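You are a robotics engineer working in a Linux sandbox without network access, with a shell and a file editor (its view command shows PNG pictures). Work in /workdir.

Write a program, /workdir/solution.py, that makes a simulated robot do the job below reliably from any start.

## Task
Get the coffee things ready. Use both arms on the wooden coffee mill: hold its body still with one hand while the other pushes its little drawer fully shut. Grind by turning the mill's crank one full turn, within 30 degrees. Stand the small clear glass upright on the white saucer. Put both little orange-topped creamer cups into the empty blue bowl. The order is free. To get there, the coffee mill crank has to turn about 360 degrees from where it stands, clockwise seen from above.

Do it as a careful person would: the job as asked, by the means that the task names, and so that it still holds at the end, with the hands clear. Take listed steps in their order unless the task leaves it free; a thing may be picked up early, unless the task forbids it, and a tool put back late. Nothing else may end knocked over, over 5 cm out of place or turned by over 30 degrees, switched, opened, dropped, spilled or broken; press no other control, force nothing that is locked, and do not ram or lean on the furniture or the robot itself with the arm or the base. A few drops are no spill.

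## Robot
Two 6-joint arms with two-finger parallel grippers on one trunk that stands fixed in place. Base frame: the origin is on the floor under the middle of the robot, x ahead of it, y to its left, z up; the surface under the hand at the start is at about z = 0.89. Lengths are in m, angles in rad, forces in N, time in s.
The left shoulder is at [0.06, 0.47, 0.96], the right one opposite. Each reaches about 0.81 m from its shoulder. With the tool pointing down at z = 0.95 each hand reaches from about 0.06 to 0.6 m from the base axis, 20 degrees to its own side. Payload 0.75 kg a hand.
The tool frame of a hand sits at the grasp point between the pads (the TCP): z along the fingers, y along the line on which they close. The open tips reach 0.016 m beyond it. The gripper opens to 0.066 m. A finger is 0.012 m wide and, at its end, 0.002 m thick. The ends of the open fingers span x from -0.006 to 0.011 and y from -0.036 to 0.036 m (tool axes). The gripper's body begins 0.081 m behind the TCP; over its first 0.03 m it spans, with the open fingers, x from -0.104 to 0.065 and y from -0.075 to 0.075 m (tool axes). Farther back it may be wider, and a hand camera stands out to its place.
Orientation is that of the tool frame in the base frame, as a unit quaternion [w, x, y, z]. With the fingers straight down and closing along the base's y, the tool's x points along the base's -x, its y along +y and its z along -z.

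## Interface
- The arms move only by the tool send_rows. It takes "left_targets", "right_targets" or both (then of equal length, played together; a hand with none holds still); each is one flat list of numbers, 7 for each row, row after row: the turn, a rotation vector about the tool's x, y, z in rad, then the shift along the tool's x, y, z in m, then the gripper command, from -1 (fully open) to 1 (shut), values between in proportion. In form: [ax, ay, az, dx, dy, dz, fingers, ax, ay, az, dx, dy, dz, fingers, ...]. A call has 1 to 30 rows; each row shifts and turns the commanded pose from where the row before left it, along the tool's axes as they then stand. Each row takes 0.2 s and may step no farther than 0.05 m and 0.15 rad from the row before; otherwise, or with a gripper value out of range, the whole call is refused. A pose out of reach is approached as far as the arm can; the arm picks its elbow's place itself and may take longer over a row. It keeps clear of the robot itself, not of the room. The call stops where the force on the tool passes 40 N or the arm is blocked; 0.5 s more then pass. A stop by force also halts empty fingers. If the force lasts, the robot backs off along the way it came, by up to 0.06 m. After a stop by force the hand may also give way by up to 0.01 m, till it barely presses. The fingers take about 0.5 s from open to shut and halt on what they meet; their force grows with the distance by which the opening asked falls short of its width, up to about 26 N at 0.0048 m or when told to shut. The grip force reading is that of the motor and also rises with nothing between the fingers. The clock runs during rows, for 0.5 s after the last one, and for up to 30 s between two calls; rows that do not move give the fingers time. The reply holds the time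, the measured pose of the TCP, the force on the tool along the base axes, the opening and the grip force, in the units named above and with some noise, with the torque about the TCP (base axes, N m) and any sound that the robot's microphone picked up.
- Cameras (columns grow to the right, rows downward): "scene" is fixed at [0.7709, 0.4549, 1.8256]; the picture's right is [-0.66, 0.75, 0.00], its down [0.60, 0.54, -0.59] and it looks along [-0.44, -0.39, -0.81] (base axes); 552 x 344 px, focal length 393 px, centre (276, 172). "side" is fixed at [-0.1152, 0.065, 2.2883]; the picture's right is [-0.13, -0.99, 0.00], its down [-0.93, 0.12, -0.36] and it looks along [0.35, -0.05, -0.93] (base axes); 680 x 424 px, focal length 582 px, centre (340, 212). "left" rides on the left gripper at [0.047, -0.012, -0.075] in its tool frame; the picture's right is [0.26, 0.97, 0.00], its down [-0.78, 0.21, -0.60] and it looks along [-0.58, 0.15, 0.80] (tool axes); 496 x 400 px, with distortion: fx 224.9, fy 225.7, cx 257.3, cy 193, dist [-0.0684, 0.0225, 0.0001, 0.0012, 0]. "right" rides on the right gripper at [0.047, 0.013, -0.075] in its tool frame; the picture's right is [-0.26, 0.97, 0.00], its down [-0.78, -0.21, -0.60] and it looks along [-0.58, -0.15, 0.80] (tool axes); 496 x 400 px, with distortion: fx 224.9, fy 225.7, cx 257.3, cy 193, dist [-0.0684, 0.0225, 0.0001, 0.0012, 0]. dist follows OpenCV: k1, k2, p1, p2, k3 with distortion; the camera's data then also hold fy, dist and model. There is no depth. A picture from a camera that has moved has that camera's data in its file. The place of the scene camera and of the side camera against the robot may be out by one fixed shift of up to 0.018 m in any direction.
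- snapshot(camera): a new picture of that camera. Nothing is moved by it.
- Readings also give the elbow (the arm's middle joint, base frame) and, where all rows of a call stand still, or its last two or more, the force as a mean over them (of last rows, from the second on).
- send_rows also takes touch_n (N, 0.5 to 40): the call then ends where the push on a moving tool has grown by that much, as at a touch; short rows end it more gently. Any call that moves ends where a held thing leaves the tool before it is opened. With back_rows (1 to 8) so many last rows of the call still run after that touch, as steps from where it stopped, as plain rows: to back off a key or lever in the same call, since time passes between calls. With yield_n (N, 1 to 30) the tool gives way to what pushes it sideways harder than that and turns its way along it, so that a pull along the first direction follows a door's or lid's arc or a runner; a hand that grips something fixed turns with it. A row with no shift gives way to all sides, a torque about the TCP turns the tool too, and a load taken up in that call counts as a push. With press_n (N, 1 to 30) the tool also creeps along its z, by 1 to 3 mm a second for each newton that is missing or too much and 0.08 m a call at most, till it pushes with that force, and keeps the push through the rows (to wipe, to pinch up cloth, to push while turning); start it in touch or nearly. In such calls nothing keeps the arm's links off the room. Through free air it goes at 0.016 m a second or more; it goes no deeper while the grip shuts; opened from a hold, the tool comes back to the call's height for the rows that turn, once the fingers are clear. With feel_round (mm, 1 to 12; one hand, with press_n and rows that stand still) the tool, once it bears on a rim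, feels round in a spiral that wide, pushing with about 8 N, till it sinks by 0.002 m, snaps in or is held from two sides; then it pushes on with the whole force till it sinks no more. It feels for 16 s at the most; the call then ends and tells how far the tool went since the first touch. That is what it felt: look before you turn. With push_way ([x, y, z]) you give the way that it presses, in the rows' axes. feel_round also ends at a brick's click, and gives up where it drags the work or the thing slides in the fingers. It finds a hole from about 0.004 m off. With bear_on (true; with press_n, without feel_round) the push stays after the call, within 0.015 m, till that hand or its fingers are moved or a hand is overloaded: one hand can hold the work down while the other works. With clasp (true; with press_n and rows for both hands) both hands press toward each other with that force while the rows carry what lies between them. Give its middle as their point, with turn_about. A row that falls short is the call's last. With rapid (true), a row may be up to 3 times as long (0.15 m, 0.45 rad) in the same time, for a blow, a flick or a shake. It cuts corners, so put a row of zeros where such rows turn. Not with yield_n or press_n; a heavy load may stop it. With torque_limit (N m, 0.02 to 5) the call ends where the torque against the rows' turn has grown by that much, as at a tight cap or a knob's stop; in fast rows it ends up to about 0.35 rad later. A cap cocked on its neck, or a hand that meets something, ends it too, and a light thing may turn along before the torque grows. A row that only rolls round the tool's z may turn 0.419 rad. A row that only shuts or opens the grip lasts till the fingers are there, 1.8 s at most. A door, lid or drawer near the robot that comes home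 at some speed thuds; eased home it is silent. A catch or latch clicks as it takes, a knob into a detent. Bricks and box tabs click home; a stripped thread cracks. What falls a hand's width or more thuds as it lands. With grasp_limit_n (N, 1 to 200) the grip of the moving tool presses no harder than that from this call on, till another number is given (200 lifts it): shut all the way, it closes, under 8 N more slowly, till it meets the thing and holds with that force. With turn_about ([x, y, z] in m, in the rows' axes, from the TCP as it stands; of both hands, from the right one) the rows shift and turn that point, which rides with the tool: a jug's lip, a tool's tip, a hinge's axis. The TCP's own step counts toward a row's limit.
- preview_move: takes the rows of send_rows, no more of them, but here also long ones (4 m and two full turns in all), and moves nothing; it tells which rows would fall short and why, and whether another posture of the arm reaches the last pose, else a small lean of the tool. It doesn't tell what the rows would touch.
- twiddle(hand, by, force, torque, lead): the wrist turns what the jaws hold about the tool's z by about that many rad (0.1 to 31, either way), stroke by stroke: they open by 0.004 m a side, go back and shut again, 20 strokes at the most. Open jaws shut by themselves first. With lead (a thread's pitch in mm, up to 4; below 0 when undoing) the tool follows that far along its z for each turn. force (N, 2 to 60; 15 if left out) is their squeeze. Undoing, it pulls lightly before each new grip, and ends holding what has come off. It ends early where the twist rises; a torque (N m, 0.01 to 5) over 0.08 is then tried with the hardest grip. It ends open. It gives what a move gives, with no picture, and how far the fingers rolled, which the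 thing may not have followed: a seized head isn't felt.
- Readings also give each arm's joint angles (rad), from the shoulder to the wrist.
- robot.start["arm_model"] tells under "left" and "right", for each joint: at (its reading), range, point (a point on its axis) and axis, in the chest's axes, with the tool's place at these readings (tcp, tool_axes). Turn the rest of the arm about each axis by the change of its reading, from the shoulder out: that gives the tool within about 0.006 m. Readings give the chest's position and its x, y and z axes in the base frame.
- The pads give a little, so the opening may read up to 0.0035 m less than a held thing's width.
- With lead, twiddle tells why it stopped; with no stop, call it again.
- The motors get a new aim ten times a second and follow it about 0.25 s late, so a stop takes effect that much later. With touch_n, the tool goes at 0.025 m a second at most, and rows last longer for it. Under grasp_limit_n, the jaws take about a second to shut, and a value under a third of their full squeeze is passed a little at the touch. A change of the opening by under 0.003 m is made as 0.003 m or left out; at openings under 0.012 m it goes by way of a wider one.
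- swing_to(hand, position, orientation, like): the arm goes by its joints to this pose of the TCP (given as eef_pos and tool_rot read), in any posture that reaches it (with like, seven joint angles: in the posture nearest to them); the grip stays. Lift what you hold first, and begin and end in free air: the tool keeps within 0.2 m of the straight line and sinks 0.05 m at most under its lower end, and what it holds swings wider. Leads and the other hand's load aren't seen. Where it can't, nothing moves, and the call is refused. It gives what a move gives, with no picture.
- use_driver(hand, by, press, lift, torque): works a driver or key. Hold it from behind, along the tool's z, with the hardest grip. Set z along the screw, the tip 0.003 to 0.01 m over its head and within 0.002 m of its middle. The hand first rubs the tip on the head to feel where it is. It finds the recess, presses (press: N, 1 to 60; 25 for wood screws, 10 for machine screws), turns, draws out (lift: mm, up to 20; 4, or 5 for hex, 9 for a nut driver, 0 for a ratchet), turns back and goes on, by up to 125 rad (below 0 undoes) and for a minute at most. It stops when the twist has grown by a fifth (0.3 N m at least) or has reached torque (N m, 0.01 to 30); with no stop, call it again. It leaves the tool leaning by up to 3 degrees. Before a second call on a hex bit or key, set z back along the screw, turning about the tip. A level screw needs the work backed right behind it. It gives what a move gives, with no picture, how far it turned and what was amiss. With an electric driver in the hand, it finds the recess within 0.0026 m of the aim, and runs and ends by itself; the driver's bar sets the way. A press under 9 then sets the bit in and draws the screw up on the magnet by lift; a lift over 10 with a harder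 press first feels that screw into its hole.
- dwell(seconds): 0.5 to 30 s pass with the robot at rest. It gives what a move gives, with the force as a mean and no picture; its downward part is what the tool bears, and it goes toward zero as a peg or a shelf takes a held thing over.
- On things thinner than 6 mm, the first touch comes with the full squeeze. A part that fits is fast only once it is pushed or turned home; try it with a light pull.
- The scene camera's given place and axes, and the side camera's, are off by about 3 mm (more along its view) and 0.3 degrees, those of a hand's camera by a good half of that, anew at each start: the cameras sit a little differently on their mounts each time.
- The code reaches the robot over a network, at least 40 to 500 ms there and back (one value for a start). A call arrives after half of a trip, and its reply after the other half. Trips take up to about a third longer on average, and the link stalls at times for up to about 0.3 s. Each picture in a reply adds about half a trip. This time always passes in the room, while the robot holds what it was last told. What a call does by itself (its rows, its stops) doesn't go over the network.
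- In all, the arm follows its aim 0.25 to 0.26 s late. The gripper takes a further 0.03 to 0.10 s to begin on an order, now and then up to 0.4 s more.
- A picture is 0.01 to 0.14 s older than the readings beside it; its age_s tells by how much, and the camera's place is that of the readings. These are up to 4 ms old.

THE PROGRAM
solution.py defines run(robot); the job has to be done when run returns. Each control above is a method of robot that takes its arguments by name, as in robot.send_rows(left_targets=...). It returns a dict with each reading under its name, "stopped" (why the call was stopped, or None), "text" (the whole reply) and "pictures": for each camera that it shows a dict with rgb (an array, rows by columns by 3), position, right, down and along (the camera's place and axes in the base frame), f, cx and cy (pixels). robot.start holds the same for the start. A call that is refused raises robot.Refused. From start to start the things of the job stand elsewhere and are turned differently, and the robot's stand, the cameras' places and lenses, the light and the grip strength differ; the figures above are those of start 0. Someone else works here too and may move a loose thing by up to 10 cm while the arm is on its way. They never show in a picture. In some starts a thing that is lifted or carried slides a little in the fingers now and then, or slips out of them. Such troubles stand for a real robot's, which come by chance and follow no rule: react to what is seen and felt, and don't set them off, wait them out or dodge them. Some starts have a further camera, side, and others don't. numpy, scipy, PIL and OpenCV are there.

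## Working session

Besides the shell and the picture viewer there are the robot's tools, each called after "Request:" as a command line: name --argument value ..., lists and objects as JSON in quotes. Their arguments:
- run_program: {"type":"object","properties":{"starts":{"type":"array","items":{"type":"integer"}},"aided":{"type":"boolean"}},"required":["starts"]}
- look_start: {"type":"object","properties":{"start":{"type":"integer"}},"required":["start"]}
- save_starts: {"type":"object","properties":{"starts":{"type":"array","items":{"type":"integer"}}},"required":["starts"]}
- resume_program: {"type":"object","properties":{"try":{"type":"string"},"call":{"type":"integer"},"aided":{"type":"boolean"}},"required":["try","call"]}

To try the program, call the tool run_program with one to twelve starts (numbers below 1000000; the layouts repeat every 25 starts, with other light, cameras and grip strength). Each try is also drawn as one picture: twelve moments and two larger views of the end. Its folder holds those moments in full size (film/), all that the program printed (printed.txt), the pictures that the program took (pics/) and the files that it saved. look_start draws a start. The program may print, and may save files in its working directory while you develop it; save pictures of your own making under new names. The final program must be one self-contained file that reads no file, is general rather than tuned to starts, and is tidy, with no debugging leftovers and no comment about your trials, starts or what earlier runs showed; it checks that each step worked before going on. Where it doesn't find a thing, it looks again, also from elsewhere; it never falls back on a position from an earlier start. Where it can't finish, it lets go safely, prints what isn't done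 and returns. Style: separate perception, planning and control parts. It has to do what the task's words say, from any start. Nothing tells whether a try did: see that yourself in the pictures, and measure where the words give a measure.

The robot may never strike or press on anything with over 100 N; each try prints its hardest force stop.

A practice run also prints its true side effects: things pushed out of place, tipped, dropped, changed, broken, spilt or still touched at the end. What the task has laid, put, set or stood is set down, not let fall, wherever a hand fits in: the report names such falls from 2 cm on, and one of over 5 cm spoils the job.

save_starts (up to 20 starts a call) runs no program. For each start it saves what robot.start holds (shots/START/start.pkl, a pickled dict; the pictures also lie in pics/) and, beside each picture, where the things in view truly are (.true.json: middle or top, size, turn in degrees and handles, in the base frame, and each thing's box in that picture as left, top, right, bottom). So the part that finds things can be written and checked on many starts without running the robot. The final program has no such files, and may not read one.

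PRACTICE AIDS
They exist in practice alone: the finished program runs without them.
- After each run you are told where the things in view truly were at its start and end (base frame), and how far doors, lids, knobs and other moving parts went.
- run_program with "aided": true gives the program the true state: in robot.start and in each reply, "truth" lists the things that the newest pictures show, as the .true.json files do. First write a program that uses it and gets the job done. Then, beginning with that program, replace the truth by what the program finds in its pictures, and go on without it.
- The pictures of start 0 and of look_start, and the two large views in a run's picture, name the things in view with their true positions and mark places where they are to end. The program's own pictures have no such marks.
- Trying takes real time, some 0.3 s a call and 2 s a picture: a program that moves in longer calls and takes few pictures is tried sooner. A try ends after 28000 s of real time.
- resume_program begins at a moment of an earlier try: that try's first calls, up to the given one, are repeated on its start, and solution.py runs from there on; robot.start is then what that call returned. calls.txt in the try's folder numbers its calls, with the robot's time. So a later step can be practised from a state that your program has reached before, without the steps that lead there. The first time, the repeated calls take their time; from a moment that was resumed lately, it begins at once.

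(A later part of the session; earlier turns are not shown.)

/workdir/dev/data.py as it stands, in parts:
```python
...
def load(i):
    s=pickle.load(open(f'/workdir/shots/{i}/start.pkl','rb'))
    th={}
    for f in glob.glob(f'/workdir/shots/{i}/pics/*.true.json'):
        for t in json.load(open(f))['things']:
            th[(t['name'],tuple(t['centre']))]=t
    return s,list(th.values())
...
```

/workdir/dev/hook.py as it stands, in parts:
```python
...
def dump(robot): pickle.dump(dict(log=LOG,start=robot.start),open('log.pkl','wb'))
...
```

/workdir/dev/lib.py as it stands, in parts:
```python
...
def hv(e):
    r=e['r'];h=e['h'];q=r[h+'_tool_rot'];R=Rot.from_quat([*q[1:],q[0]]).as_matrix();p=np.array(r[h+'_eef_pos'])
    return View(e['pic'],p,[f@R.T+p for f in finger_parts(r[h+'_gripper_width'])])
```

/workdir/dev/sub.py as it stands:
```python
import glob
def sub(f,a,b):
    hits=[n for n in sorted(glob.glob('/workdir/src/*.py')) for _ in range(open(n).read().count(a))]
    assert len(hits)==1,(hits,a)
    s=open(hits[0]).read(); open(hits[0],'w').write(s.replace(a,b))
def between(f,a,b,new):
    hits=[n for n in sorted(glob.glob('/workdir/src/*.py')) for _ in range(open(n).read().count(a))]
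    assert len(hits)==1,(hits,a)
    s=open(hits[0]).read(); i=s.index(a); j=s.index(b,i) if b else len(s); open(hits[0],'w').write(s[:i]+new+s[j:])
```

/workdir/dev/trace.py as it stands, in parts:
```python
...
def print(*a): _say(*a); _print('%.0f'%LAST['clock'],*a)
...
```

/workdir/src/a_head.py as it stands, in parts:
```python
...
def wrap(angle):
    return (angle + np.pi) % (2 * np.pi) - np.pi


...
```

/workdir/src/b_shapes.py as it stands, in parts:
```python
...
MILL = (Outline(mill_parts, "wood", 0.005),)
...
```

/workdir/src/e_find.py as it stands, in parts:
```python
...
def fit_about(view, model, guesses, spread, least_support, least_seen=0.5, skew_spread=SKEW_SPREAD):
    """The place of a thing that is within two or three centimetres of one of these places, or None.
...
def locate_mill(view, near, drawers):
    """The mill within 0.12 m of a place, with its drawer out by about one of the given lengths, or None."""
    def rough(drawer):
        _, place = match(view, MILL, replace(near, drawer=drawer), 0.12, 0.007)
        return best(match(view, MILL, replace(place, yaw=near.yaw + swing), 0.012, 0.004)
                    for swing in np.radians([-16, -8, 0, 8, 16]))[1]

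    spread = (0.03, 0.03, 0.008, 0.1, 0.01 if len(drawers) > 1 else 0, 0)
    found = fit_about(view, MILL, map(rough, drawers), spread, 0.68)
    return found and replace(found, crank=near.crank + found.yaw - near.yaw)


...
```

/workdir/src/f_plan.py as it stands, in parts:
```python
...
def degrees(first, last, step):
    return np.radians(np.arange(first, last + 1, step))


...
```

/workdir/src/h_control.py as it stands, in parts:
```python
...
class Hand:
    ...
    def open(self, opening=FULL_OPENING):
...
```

Request:
run_program --starts '[22,52,5,1,27,59]' --aided true

```text
start 22: the program ran to its end; ended at 385 s after 251 calls; force stops 0; side effects: none; picture: runs/031_start22/film.png
truly, at the start (base frame, m): hand coffee mill middle [0.532, 0.05, 0.981], turned -150.0 degrees; coffee mill drawer middle [0.498, 0.109, 0.924], slid to 0.06 (shut 0.0, open 0.08); coffee mill crank middle [0.482, 0.021, 1.103], turned to -0.0 degrees (shut 0.0, open 360.0); small glass middle [0.396, -0.156, 0.935], turned -156.0 degrees; saucer middle [0.599, -0.157, 0.902], turned -106.0 degrees; creamer cup middle [0.407, 0.413, 0.911], turned 66.0 degrees; cereal bowl middle [0.748, 0.189, 0.92], turned -28.0 degrees; creamer cup middle [0.305, 0.367, 0.911], turned 85.0 degrees; basting brush middle [0.565, -0.436, 0.897], turned 90.0 degrees; oil dish middle [0.565, -0.61, 0.908], turned 90.0 degrees
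truly, at the end (base frame, m): hand coffee mill middle [0.532, 0.05, 0.981], turned -150.0 degrees; coffee mill drawer middle [0.528, 0.057, 0.924], slid to 0.0 (shut 0.0, open 0.08); coffee mill crank middle [0.481, 0.024, 1.103], turned to 362.7 degrees (shut 0.0, open 360.0); small glass middle [0.598, -0.161, 0.94], turned -159.0 degrees; saucer middle [0.599, -0.157, 0.902], turned -106.0 degrees; creamer cup middle [0.763, 0.181, 0.918], turned 111.0 degrees; cereal bowl middle [0.748, 0.189, 0.92], turned -28.0 degrees; creamer cup middle [0.723, 0.201, 0.927], turned 127.0 degrees; basting brush middle [0.565, -0.436, 0.897], turned 90.0 degrees; oil dish middle [0.565, -0.61, 0.908], turned 90.0 degrees
truly, parts that move: coffee mill drawer slides from 0 (shut) to 80 (open) mm: 60 at the start, -0 to 60 on the way, 0 at the end; coffee mill crank turns from 0 (shut) to 360 (open) degrees: -0 at the start, -0.1 to 362.7 on the way, 362.7 at the end; thermometer button slides from 0 (shut) to 4 (open) mm: -0 at the start, -0 to -0 on the way, -0 at the end; kitchen scale tare button slides from 0 (shut) to 2 (open) mm: -0 at the start, -0 to -0 on the way, -0 at the end; churn paddle turns from 0 (shut) to 360 (open) degrees: -0 at the start, -0 to -0 on the way, -0 at the end

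start 52: the program ran to its end; ended at 402 s after 271 calls; force stops 0; side effects: none; picture: runs/031_start52/film.png
truly, at the start (base frame, m): hand coffee mill middle [0.45, -0.019, 0.981], turned -150.0 degrees; coffee mill drawer middle [0.416, 0.04, 0.924], slid to 0.06 (shut 0.0, open 0.08); coffee mill crank middle [0.4, -0.048, 1.103], turned to -0.0 degrees (shut 0.0, open 360.0); small glass middle [0.309, -0.189, 0.935], turned 151.0 degrees; saucer middle [0.527, -0.291, 0.902], turned -179.0 degrees; creamer cup middle [0.546, 0.356, 0.911], turned -108.0 degrees; cereal bowl middle [0.571, 0.199, 0.92], turned -26.0 degrees; creamer cup middle [0.327, 0.189, 0.911], turned 16.0 degrees; basting brush middle [0.565, -0.536, 0.897], turned 90.0 degrees; oil dish middle [0.565, -0.71, 0.908], turned 90.0 degrees
truly, at the end (base frame, m): hand coffee mill middle [0.451, -0.019, 0.981], turned -150.0 degrees; coffee mill drawer middle [0.447, -0.012, 0.924], slid to 0.0 (shut 0.0, open 0.08); coffee mill crank middle [0.405, -0.053, 1.103], turned to 353.2 degrees (shut 0.0, open 360.0); small glass middle [0.528, -0.292, 0.94], turned 74.0 degrees; saucer middle [0.527, -0.291, 0.902], turned -179.0 degrees; creamer cup middle [0.591, 0.19, 0.921], turned -123.0 degrees; cereal bowl middle [0.571, 0.199, 0.92], turned -26.0 degrees; creamer cup middle [0.552, 0.208, 0.924], turned 37.0 degrees; basting brush middle [0.565, -0.536, 0.897], turned 90.0 degrees; oil dish middle [0.565, -0.71, 0.908], turned 90.0 degrees
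truly, parts that move: coffee mill drawer slides from 0 (shut) to 80 (open) mm: 60 at the start, -0 to 60 on the way, 0 at the end; coffee mill crank turns from 0 (shut) to 360 (open) degrees: -0 at the start, -0 to 353.2 on the way, 353.2 at the end; thermometer button slides from 0 (shut) to 4 (open) mm: -0 at the start, -0 to -0 on the way, -0 at the end; kitchen scale tare button slides from 0 (shut) to 2 (open) mm: -0 at the start, -0 to -0 on the way, -0 at the end; citrus press ram slides from 0 (shut) to 60 (open) mm: 0 at the start, 0 to 0 on the way, 0 at the end; butter churn crank turns from 0 (shut) to 360 (open) degrees: -0 at the start, -0 to -0 on the way, -0 at the end; butter churn lid turns from 0 (shut) to 100 (open) degrees: -0 at the start, -0 to -0 on the way, -0 at the end
350 Setback: the glass is no longer in front of the hand

start 5: the program ran to its end; ended at 398 s after 264 calls; force stops 0; side effects: none; picture: runs/031_start5/film.png
truly, at the start (base frame, m): hand coffee mill middle [0.45, -0.032, 0.981], turned -150.0 degrees; coffee mill drawer middle [0.416, 0.027, 0.924], slid to 0.06 (shut 0.0, open 0.08); coffee mill crank middle [0.4, -0.061, 1.103], turned to -0.0 degrees (shut 0.0, open 360.0); small glass middle [0.452, -0.4, 0.935], turned -28.0 degrees; saucer middle [0.55, -0.232, 0.902], turned -90.0 degrees; creamer cup middle [0.408, 0.315, 0.911], turned -46.0 degrees; cereal bowl middle [0.609, 0.257, 0.92], turned 163.0 degrees; creamer cup middle [0.271, 0.252, 0.911], turned -6.0 degrees; basting brush middle [0.565, -0.436, 0.897], turned 90.0 degrees; oil dish middle [0.565, -0.61, 0.908], turned 90.0 degrees
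truly, at the end (base frame, m): hand coffee mill middle [0.447, -0.032, 0.981], turned -152.0 degrees; coffee mill drawer middle [0.444, -0.025, 0.924], slid to 0.0 (shut 0.0, open 0.08); coffee mill crank middle [0.398, -0.061, 1.103], turned to 357.0 degrees (shut 0.0, open 360.0); small glass middle [0.551, -0.232, 0.94], turned -14.0 degrees; saucer middle [0.55, -0.232, 0.902], turned -90.0 degrees; creamer cup middle [0.63, 0.253, 0.921], turned -39.0 degrees; cereal bowl middle [0.609, 0.257, 0.92], turned 163.0 degrees; creamer cup middle [0.588, 0.26, 0.925], turned 34.0 degrees; basting brush middle [0.565, -0.436, 0.897], turned 90.0 degrees; oil dish middle [0.565, -0.61, 0.908], turned 90.0 degrees
truly, parts that move: coffee mill drawer slides from 0 (shut) to 80 (open) mm: 60 at the start, -0 to 60 on the way, 0 at the end; coffee mill crank turns from 0 (shut) to 360 (open) degrees: -0 at the start, -0 to 357 on the way, 357 at the end; thermometer button slides from 0 (shut) to 4 (open) mm: -0 at the start, -0 to -0 on the way, -0 at the end; kitchen scale tare button slides from 0 (shut) to 2 (open) mm: -0 at the start, -0 to -0 on the way, -0 at the end; cupcake drawer slides from 0 (shut) to 359 (open) mm: 0 at the start, 0 to 0 on the way, 0 at the end; churn paddle turns from 0 (shut) to 360 (open) degrees: -0 at the start, -0 to -0 on the way, -0 at the end

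start 1: the program ran to its end; ended at 413 s after 258 calls; force stops 0; side effects: none; picture: runs/031_start1/film.png
truly, at the start (base frame, m): hand coffee mill middle [0.45, -0.105, 0.981], turned -150.0 degrees; coffee mill drawer middle [0.416, -0.046, 0.924], slid to 0.06 (shut 0.0, open 0.08); coffee mill crank middle [0.4, -0.134, 1.103], turned to -0.0 degrees (shut 0.0, open 360.0); small glass middle [0.318, -0.31, 0.935], turned -58.0 degrees; saucer middle [0.516, -0.325, 0.902], turned -93.0 degrees; creamer cup middle [0.349, 0.271, 0.911], turned -141.0 degrees; cereal bowl middle [0.566, 0.15, 0.92], turned 144.0 degrees; creamer cup middle [0.289, 0.098, 0.911], turned -152.0 degrees; basting brush middle [0.565, -0.536, 0.897], turned 90.0 degrees; coffee mill hopper middle [0.45, -0.105, 1.011], turned 90.0 degrees; oil dish middle [0.565, -0.71, 0.908], turned 90.0 degrees
truly, at the end (base frame, m): hand coffee mill middle [0.452, -0.105, 0.981], turned -149.0 degrees; coffee mill drawer middle [0.448, -0.098, 0.924], slid to 0.0 (shut 0.0, open 0.08); coffee mill crank middle [0.408, -0.141, 1.103], turned to 350.9 degrees (shut 0.0, open 360.0); small glass middle [0.513, -0.325, 0.94], turned -70.0 degrees; saucer middle [0.516, -0.325, 0.902], turned -93.0 degrees; creamer cup middle [0.548, 0.163, 0.925], turned -137.0 degrees; cereal bowl middle [0.566, 0.15, 0.92], turned 144.0 degrees; creamer cup middle [0.582, 0.138, 0.921], turned -128.0 degrees; basting brush middle [0.565, -0.536, 0.897], turned 90.0 degrees; coffee mill hopper middle [0.452, -0.104, 1.011], turned 91.0 degrees; oil dish middle [0.565, -0.71, 0.908], turned 90.0 degrees
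truly, parts that move: coffee mill drawer slides from 0 (shut) to 80 (open) mm: 60 at the start, -0 to 60 on the way, 0 at the end; coffee mill crank turns from 0 (shut) to 360 (open) degrees: -0 at the start, -1.4 to 350.9 on the way, 350.9 at the end; thermometer button slides from 0 (shut) to 4 (open) mm: -0 at the start, -0 to -0 on the way, -0 at the end; kitchen scale tare button slides from 0 (shut) to 2 (open) mm: -0 at the start, -0 to -0 on the way, -0 at the end; citrus press ram slides from 0 (shut) to 60 (open) mm: 0 at the start, 0 to 0 on the way, 0 at the end; butter churn crank turns from 0 (shut) to 360 (open) degrees: -0 at the start, -0 to -0 on the way, -0 at the end

start 27: the program ran to its end; ended at 445 s after 258 calls; force stops 0; side effects: none; picture: runs/031_start27/film.png
truly, at the start (base frame, m): hand coffee mill middle [0.45, -0.019, 0.981], turned -150.0 degrees; coffee mill drawer middle [0.416, 0.04, 0.924], slid to 0.06 (shut 0.0, open 0.08); coffee mill crank middle [0.4, -0.048, 1.103], turned to -0.0 degrees (shut 0.0, open 360.0); small glass middle [0.309, -0.189, 0.935], turned 151.0 degrees; saucer middle [0.527, -0.291, 0.902], turned -179.0 degrees; creamer cup middle [0.546, 0.356, 0.911], turned -108.0 degrees; cereal bowl middle [0.571, 0.199, 0.92], turned -26.0 degrees; creamer cup middle [0.327, 0.189, 0.911], turned 16.0 degrees; basting brush middle [0.565, -0.536, 0.897], turned 90.0 degrees; oil dish middle [0.565, -0.71, 0.908], turned 90.0 degrees
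truly, at the end (base frame, m): hand coffee mill middle [0.452, -0.019, 0.981], turned -149.0 degrees; coffee mill drawer middle [0.448, -0.012, 0.924], slid to 0.0 (shut 0.0, open 0.08); coffee mill crank middle [0.408, -0.056, 1.103], turned to 350.6 degrees (shut 0.0, open 360.0); small glass middle [0.525, -0.29, 0.94], turned 125.0 degrees; saucer middle [0.527, -0.291, 0.902], turned -179.0 degrees; creamer cup middle [0.589, 0.189, 0.921], turned -129.0 degrees; cereal bowl middle [0.571, 0.199, 0.92], turned -26.0 degrees; creamer cup middle [0.551, 0.209, 0.924], turned -3.0 degrees; basting brush middle [0.565, -0.536, 0.897], turned 90.0 degrees; oil dish middle [0.565, -0.71, 0.908], turned 90.0 degrees
truly, parts that move: coffee mill drawer slides from 0 (shut) to 80 (open) mm: 60 at the start, -0 to 60 on the way, 0 at the end; coffee mill crank turns from 0 (shut) to 360 (open) degrees: -0 at the start, -1.5 to 350.6 on the way, 350.6 at the end; thermometer button slides from 0 (shut) to 4 (open) mm: -0 at the start, -0 to -0 on the way, -0 at the end; kitchen scale tare button slides from 0 (shut) to 2 (open) mm: -0 at the start, -0 to -0 on the way, -0 at the end
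62 Setback: the creamer cup is no longer in front of the hand

start 59: the program ran to its end; ended at 444 s after 246 calls; force stops 0; side effects: none; picture: runs/031_start59/film.png
truly, at the start (base frame, m): hand coffee mill middle [0.582, -0.1, 0.981], turned -150.0 degrees; coffee mill drawer middle [0.548, -0.041, 0.924], slid to 0.06 (shut 0.0, open 0.08); coffee mill crank middle [0.532, -0.129, 1.103], turned to -0.0 degrees (shut 0.0, open 360.0); small glass middle [0.461, -0.257, 0.935], turned -9.0 degrees; saucer middle [0.64, -0.386, 0.902], turned 85.0 degrees; creamer cup middle [0.643, 0.271, 0.911], turned -86.0 degrees; cereal bowl middle [0.689, 0.128, 0.92], turned -129.0 degrees; creamer cup middle [0.462, 0.076, 0.911], turned -154.0 degrees; basting brush middle [0.615, -0.586, 0.897], turned 90.0 degrees
truly, at the end (base frame, m): hand coffee mill middle [0.583, -0.101, 0.981], turned -150.0 degrees; coffee mill drawer middle [0.579, -0.094, 0.924], slid to 0.0 (shut 0.0, open 0.08); coffee mill crank middle [0.536, -0.133, 1.103], turned to 355.3 degrees (shut 0.0, open 360.0); small glass middle [0.642, -0.387, 0.94], turned -29.0 degrees; saucer middle [0.64, -0.386, 0.902], turned 85.0 degrees; creamer cup middle [0.703, 0.117, 0.919], turned -98.0 degrees; cereal bowl middle [0.689, 0.128, 0.92], turned -129.0 degrees; creamer cup middle [0.668, 0.144, 0.927], turned -122.0 degrees; basting brush middle [0.615, -0.586, 0.897], turned 90.0 degrees
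truly, parts that move: coffee mill drawer slides from 0 (shut) to 80 (open) mm: 60 at the start, -0 to 60 on the way, 0 at the end; coffee mill crank turns from 0 (shut) to 360 (open) degrees: -0 at the start, -0 to 355.3 on the way, 355.3 at the end; thermometer button slides from 0 (shut) to 4 (open) mm: -0 at the start, -0 to -0 on the way, -0 at the end; kitchen scale tare button slides from 0 (shut) to 2 (open) mm: -0 at the start, -0 to -0 on the way, -0 at the end; churn paddle turns from 0 (shut) to 360 (open) degrees: -0 at the start, -0 to -0 on the way, -0 at the end
```

```bash
cd /workdir; for s in 22 52 5 1 27 59; do echo "== $s"; grep -vE "knob|inbowl|shut|press|crank|ahead" runs/031_start$s/trace.txt | cut -c1-60 | sed -e 's/creamer //' -e 's/blue //' -e "s/, 'yaw.*//" | tr '\n' '|' | tr -s ' ' | cut -c1-900; echo; done
```

```text
== 22
 6 #1 bowl [[1, 0, -4]]| 11 #2 cup []| 15 #3 cup [[0, 1, 0], [0, 2, -1]]| 35 #6 bowl [[-1, -1, -2]]| 48 #7 bowl [[0, 0, -4]]| 54 #9 cup [[0, 2, -1]]| 74 #12 bowl [[-1, -1, -2]]| 87 #13 bowl [[0, 0, -5]]| 93 #15 glass [[-3, -2, 0]]| 99 #16 mill ([1, -2, 0]| 111 #17 mill ([5, -2, 0]| 168 #21 mill ([2, -2, 1]| 174 #22 mill ([2, -1, -1]| 292 #39 mill ([3, 1, -1]| 339 #46 mill ([4, 1, -1]| 343 #48 saucer [[-3, -2, -5]]| 343 #48 glass []| 345 #49 glass [[-3, -2, 0]]| 360 #52 saucer [[1, -5, -5]]| 382 #53 saucer [[-2, -2, -4]]| 382 #53 glass [[2, -1, 5]]|

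== 52
 6 #1 bowl [[2, -1, -6]]| 8 #2 cup [[0, 5, -3]]| 26 #5 bowl [[2, -4, -3]]| 39 #6 bowl [[2, 0, -6]]| 46 #8 cup [[7, 3, -2]]| 69 #11 bowl [[1, -3, -4]]| 81 #12 bowl [[2, -1, -6]]| 86 #14 glass []| 92 #16 glass []| 95 #17 glass []| 97 #18 glass []| 113 #21 glass [[2, -3, -2]]| 116 #22 mill ([6, -1, -3]| 122 #23 mill ([2, 3, -7]| 182 #27 mill ([5, 3, -3]| 188 #28 mill None| 190 #29 mill ([2, 1, -10]| 335 #49 mill None| 337 #50 mill ([1, 0, -10]| 342 #52 saucer [[-1, -3, -6]]| 342 #52 glass []| 344 #53 glass [[2, -3, -3]]| 350 #54 Setback: the glass is no longer in front of the han| 353 #55 saucer [[-1, -2, -7]]| 353 #55 glass []| 355 #56 glass [[3, -2, -3]]| 356 #57 glass [[2, -3, -2]]| 375 #60 saucer [[1, 2, -2]]| 399 #61 saucer [[-1, -2, -6]]| 399 #61 glass [[-1, -2, 2]]|

== 5
 5 #1 bowl [[1, 3, -6]]| 8 #2 cup [[1, 4, -4]]| 25 #5 bowl [[1, 2, -5]]| 40 #6 bowl [[1, 4, -6]]| 47 #8 cup []| 52 #10 cup []| 54 #11 cup []| 60 #12 cup [[3, 4, -4]]| 82 #15 bowl [[1, 3, -5]]| 97 #16 bowl [[1, 4, -6]]| 102 #18 glass [[-1, -2, -2]]| 106 #19 mill ([13, -14, -10]| 112 #20 mill ([7, -7, -9]| 171 #24 mill ([11, -15, -13]| 177 #25 mill ([2, -2, -4]| 347 #48 mill ([1, -4, -6]| 352 #50 saucer [[0, -5, -7]]| 352 #50 glass []| 354 #51 glass [[-1, -2, -2]]| 370 #54 saucer [[4, -10, -11]]| 395 #55 saucer [[-1, -5, -8]]| 395 #55 glass [[0, -5, 1]]|

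== 1
 6 #1 bowl [[3, -3, -5]]| 9 #2 cup [[3, -6, -3]]| 32 #5 bowl [[3, -6, -2]]| 46 #6 bowl [[3, -3, -4]]| 53 #8 cup []| 60 #10 cup []| 62 #11 cup []| 76 #14 cup [[5, -4, -4]]| 99 #17 bowl [[3, -5, -3]]| 112 #18 bowl [[3, -3, -4]]| 119 #20 glass [[4, -7, 1]]| 121 #21 mill ([15, -3, 6]| 127 #22 mill ([6, 2, -5]| 187 #26 mill ([12, 0, 2]| 193 #27 mill ([6, 3, -3]| 362 #50 mill ([6, 4, -4]| 368 #52 saucer [[-1, -4, -6]]| 368 #52 glass []| 370 #53 glass [[4, -5, 1]]| 387 #56 saucer [[-1, 3, -6]]| 411 #57 saucer [[0, -3, -5]]| 411 #57 glass [[4, -1, 3]]|

== 27
 6 #1 bowl [[1, -2, -8]]| 8 #2 cup [[-1, 2, -6]]| 29 #5 bowl [[1, -6, -5]]| 44 #6 bowl [[0, -3, -7]]| 52 #8 cup [[6, 3, -4]]| 62 #9 Setback: the cup is no longer in front of th| 65 #10 bowl [[2, -2, -5]]| 72 #12 cup [[8, -2, -5]]| 74 #13 cup [[7, 1, -2]]| 101 #16 bowl [[0, -8, -5]]| 115 #17 bowl [[2, -1, -5]]| 122 #19 glass [[4, 0, -4]]| 125 #20 glass [[3, -2, -3]]| 128 #21 mill ([7, 4, -2]| 135 #22 mill ([5, 3, -6]| 197 #26 mill ([7, 5, -2]| 204 #27 mill ([3, 5, -6]| 268 #35 mill ([0, -5, -5]| 331 #42 mill ([3, 5, -5]| 386 #49 mill ([1, 5, -7]| 392 #51 saucer [[2, 0, -7]]| 392 #51 glass []| 394 #52 glass [[3, -2, -3]]| 416 #55 saucer [[1, 3, -6]]| 442 #56 saucer [[2, -1, -7]]| 442 #56 glass [[1, -1, 2]]|

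== 59
 6 #1 bowl [[2, 2, -5]]| 8 #2 cup [[0, 1, -1]]| 33 #5 bowl [[-1, 0, -2]]| 50 #6 bowl [[2, 4, -4]]| 58 #8 cup [[1, -2, -3]]| 82 #11 bowl [[-1, 0, -2]]| 98 #12 bowl [[2, 3, -5]]| 105 #14 glass []| 111 #16 glass []| 114 #17 glass [[-1, -1, 3]]| 117 #18 mill ([2, 2, 2]| 124 #19 mill ([3, 1, 2]| 195 #23 mill ([5, 2, 2]| 202 #24 mill ([4, 2, 0]| 385 #47 mill ([4, 1, 0]| 392 #49 saucer [[-1, -1, -2]]| 392 #49 glass []| 395 #50 glass [[-1, -1, 3]]| 413 #53 saucer [[-1, -1, -2]]| 440 #54 saucer [[-1, -1, -2]]| 440 #54 glass [[-1, -1, 6]]|
```

```bash
cd /workdir/dev && python rp.py 3 1 31_52:28,29,49 | cut -c1-700; grep -c "None" ../runs/02[5-9]*/trace.txt ../runs/031*/trace.txt | grep -v ":0" | tr '\n' ' '; grep -h "None" ../runs/02[5-9]*/trace.txt ../runs/031*/trace.txt | sed 's/.*#[0-9]* //' | sort | uniq -c;  grep -h "False" ../runs/02[5-9]*/trace.txt ../runs/031*/trace.txt | sed 's/.*#[0-9]* //' | sort | uniq -c
```

```text
31_52 28 [('locate_mill', False)] [('0.36 0.69', [2.3, 0.3, -0.7], [-2.0, 7.0, -0.0]), ('0.38 0.69', [1.8, 1.4, -0.8], [1.0, 10.0, -1.0]), ('0.46 0.71', [-0.6, 1.0, 0.2], [-15.0, -10.0, 6.0]), ('0.54 0.64', [-1.9, -0.7, 0.0], [-3.0, -10.0, 8.0]), ('0.37 0.69', [1.9, 1.4, -0.8], [9.0, 15.0, -7.0]), ('0.45 0.71', [-0.1, -0.9, 0.2], [6.0, 1.0, 6.0]), ('0.42 0.73', [-1.1, 0.8, 0.2], [-10.0, -9.0, 7.0])]
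31_52 29 [('locate_mill', True)] [('0.80 0.92', [2.8, 0.7, -0.1], [3.0, 21.0, -4.0]), ('0.88 0.93', [2.3, 1.1, -0.1], [-4.0, 13.0, 0.0]), ('0.80 0.92', [2.9, 0.6, -0.2], [1.0, 27.0, -4.0]), ('0.80 0.92', [3.0, 0.6, -0.0], [13.0, 24.0, -11.0]), ('0.89 0.93', [2.2, 1.2, -0.1], [-10.0, 3.0, 6.0]), ('0.68 0.91', [-3.1, 0.2, 0.1], [7.0, 8.0, -17.0]), ('0.86 0.93', [2.5, 1.1, -0.2], [-19.0, -2.0, 15.0])]
31_52 49 [('locate_mill', False)] [('0.43 0.66', [1.8, 0.2, -0.9], [8.0, 10.0, -5.0]), ('0.43 0.66', [1.7, 0.7, -0.9], [5.0, 8.0, -1.0]), ('0.45 0.67', [-0.6, 0.8, 0.2], [-6.0, -4.0, -2.0]), ('0.40 0.67', [2.1, 0.2, -1.0], [11.0, 16.0, -4.0]), ('0.52 0.67', [-2.6, 0.3, -0.1], [-14.0, -20.0, 2.0]), ('0.41 0.66', [0.7, 2.3, -0.8], [-1.0, 8.0, 4.0]), ('0.45 0.70', [-0.7, -1.8, -0.0], [-1.0, -7.0, 7.0])]
../runs/025_start14/trace.txt:1 ../runs/025_start27/trace.txt:1 ../runs/029_start52/trace.txt:2 ../runs/031_start52/trace.txt:2       6 mill None
      9 ahead creamer cup False
      1 ahead glass False
      1 press False 32 lag 12
      1 press False 45 lag 1
```

View /workdir/dev/m.png

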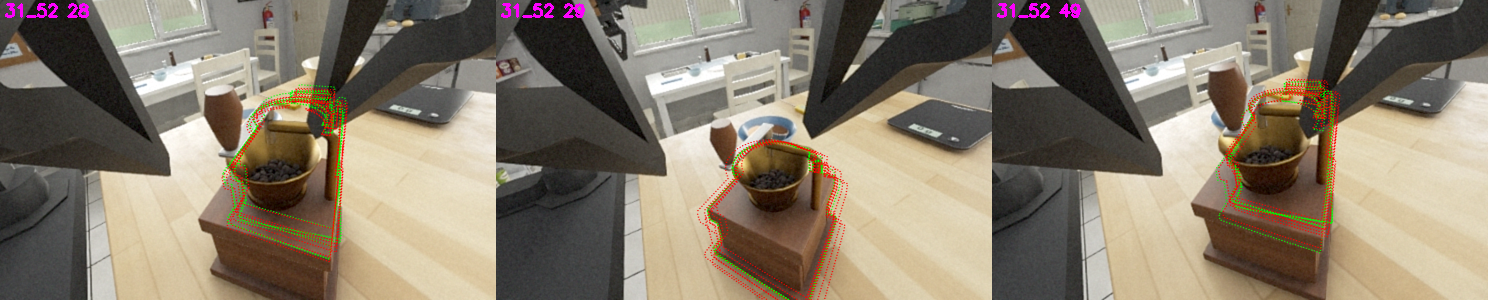

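```bash
cd /workdir/dev && cat > t48.py <<'E'
from rp import *
import os,re
part=int(sys.argv[1]); out=[]
for d in sorted(glob.glob('/workdir/runs/02[5-9]*')+glob.glob('/workdir/runs/031*'))[part::2]:
    L=pickle.load(open(d+'/log.pkl','rb'))['log']
    for i,e in enumerate(L):
        for c in e.get('calls',[]):
            if c[0]=='locate_mill':
                r=locate_mill(hv(e),*map(arg,c[1])); th=e['truth']
                out.append((d.split('/')[-1],i,None if r is None else np.concatenate([(r.foot-np.array(th['hand coffee mill'][0]['centre'][:2]+[.89]))*1e3,[np.degrees(wrap(r.yaw-np.radians(th['hand coffee mill'][0]['yaw']+270))),(r.drawer-th['coffee mill drawer'][0]['now'])*1e3,th['coffee mill drawer'][0]['now']*1e3]])))
pickle.dump(out,open(f'o48_{sys.argv[2]}{part}.pkl','wb'))
E
(python t48.py 0 a & python t48.py 1 a; wait) 2>&1 | tail -3; python - <<'E'
from sub import *
sub('e','found = fit_about(view, MILL, map(rough, drawers), spread, 0.68)','found = fit_about(view, MILL, [near, *map(rough, drawers)], spread, 0.68)')
E
echo done
```

```text
done
```

```bash
cd /workdir/dev && (python t48.py 0 b & python t48.py 1 b; wait) 2>&1 | tail -3; python - <<'E'
import pickle,numpy as np
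np.set_printoptions(precision=1,suppress=True,linewidth=160)
A,B=[sum((pickle.load(open(f'o48_{v}{k}.pkl','rb')) for k in (0,1)),[]) for v in 'ab']
for n,R in (('a',A),('b',B)):
    X=np.array([r[2] for r in R if r[2] is not None]); print(n,len(R),len(X),'mean',X.mean(0),'std',X.std(0),'min',X.min(0),'max',X.max(0))
    S=X[X[:,5]<5]; print('  shut drawer err',np.percentile(S[:,4],[0,5,50,95,100]),' open',np.percentile(X[X[:,5]>5][:,4],[0,5,50,95,100]))
for a,b in zip(A,B):
    if (a[2] is None)!=(b[2] is None) or (a[2] is not None and np.abs(a[2]-b[2]).max()>3): print(a[:2],a[2],b[2])
E
```

```text
a 261 255 mean [ 2.2  0.9 -0.9  0.3 -1.5 21.2] std [ 4.3  6.9  4.5  1.9  1.8 28.7] min [ -6.9 -23.1 -12.8  -4.9  -7.9   0. ] max [15.  23.3 13.7  7.8  4.6 60. ]
  shut drawer err [-7.9 -7.2 -1.   0.1  4.6]  open [-2.8 -1.8 -1.  -0.1  0.4]
b 261 261 mean [ 2.3  0.8 -1.1  0.3 -1.6 20.9] std [ 4.2  6.7  4.7  1.7  1.9 28.6] min [ -6.9 -19.6 -14.5  -4.3  -9.8   0. ] max [15.  20.6 13.7  6.6  4.6 60. ]
  shut drawer err [-9.8 -7.6 -1.   0.1  4.6]  open [-2.8 -1.8 -0.9 -0.1  0.4]
('025_start27', 21) None [ 4.5  5.8 -5.7  0.8 -0.1 60. ]
('026_start38', 21) [ 9.6 -8.7 -3.2 -3.6 -1.1 60. ] [  5.5 -10.4  -7.9  -3.6  -1.1  60. ]
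('026_start38', 25) [  9.8 -13.1  -7.   -4.2  -0.    0. ] [ 11.5 -13.1  -5.5  -4.3  -4.4   0. ]
('028_start57', 31) [-6.4 14.   0.6  2.4  0.4  0. ] [-5.2 14.4  1.3  2.4 -9.8  0. ]
('029_start52', 28) [ 4.   5.9 -3.1  0.9 -0.2  0. ] [ 5.2  2.9 -3.  -0.3 -0.1  0. ]
('029_start52', 29) None [ 1.1  1.6 -7.9 -0.2 -0.2  0. ]
('029_start52', 53) None [ 1.   0.2 -8.  -0.2 -0.2  0. ]
('031_start5', 25) [ 2.3 -1.9 -4.   2.2 -0.4  0. ] [ 2.5 -5.2 -6.8  0.8 -0.4  0. ]
('025_start14', 52) None [  0.7   0.9 -10.    3.3  -1.2   0. ]
('025_start14', 53) [ -5.9   1.6 -12.3   4.3  -1.2   0. ] [ -3.9  -3.9 -14.5   3.3  -1.2   0. ]
('025_start28', 20) [  1.1 -23.1   4.4  -4.   -0.8  60. ] [  1.6 -19.6   4.6  -2.8  -0.9  60. ]
('025_start41', 26) [-2.1  2.9  0.5  2.1 -1.4  0. ] [ 2.8  1.2  3.1  1.8 -1.4  0. ]
('026_start41', 31) [ 2.1  9.3  9.7  1.7 -1.5  0. ] [ 2.2  9.3  9.8  1.7 -5.9  0. ]
('027_start40', 25) [-0.4 -4.9  7.9 -0.1 -1.   0. ] [ 0.3 -7.4  8.2 -1.5 -7.8  0. ]
('031_start1', 27) [ 6.   3.4 -2.8  1.1 -4.7  0. ] [ 5.1 -0.4 -6.  -0.2 -4.7  0. ]
('031_start27', 42) [ 2.9  5.  -4.5  1.2 -0.6  0. ] [ 2.6  2.8 -7.9 -0.4 -0.6  0. ]
('031_start52', 28) None [ 0.8  1.7 -8.2  0.5 -0.5  0. ]
('031_start52', 49) None [ 1.3  0.7 -7.9  0.5 -0.5  0. ]
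```

```bash
cd /workdir && ls src dev && wc -l src/*.py && cat dev/build.sh
```

```text
dev:
base.py
build.sh
cam.py
cupgt.pkl
cups.py
data.py
dx.pkl
e2.py
e3.py
e4.py
e5.py
e6.py
e7.py
e8.py
ev.py
fit0.py
fit1.py
hook.py
inb.py
inb2.py
lag.pkl
layouts.txt
lib.py
m.png
m1.png
m2.png
m3.png
mont.py
mv.py
noside.py
o0.txt
o1.txt
o48_a0.pkl
o48_a1.pkl
o48_b0.pkl
o48_b1.pkl
ortho.py
presses.py
rp.py
show.py
showlog.py
slip.py
sub.py
t1.py
t10.py
t11.py
t12.py
t13.py
t14.py
t15.py
t16.py
t17.py
t18.py
t19.py
t2.py
t20.py
t21.py
t22.py
t23.py
t24.py
t25.py
t26.py
t27.py
t28.py
t29.py
t3.py
t30.py
t31.py
t32.py
t33.py
t34.py
t35.py
t36.py
t37.py
t38.py
t39.py
t4.py
t40.py
t41.py
t42.py
t43.py
t44.py
t45.py
t46.py
t47.py
t48.py
t5.py
t6.py
t7.py
t8.py
t9.py
trace.py
zoom.py

src:
a_head.py
b_shapes.py
c_view.py
d_match.py
e_find.py
f_plan.py
g_moves.py
h_control.py
i_bench.py
j_steps.py
   36 src/a_head.py
  133 src/b_shapes.py
  121 src/c_view.py
  183 src/d_match.py
  178 src/e_find.py
  285 src/f_plan.py
  153 src/g_moves.py
  218 src/h_control.py
  199 src/i_bench.py
  347 src/j_steps.py
 1853 total
#!/bin/bash
# build.sh [extra dev files...] : concatenates src/*.py and the extras into solution.py
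cd /workdir
python - "$@" <<'P'
import glob,sys
parts=[open(f).read().strip('\n') for f in sorted(glob.glob('src/*.py'))+['dev/'+a for a in sys.argv[1:]]]
open('solution.py','w').write('\n\n\n'.join(parts)+'\n')
P
python -m py_compile solution.py && wc -l solution.py
```

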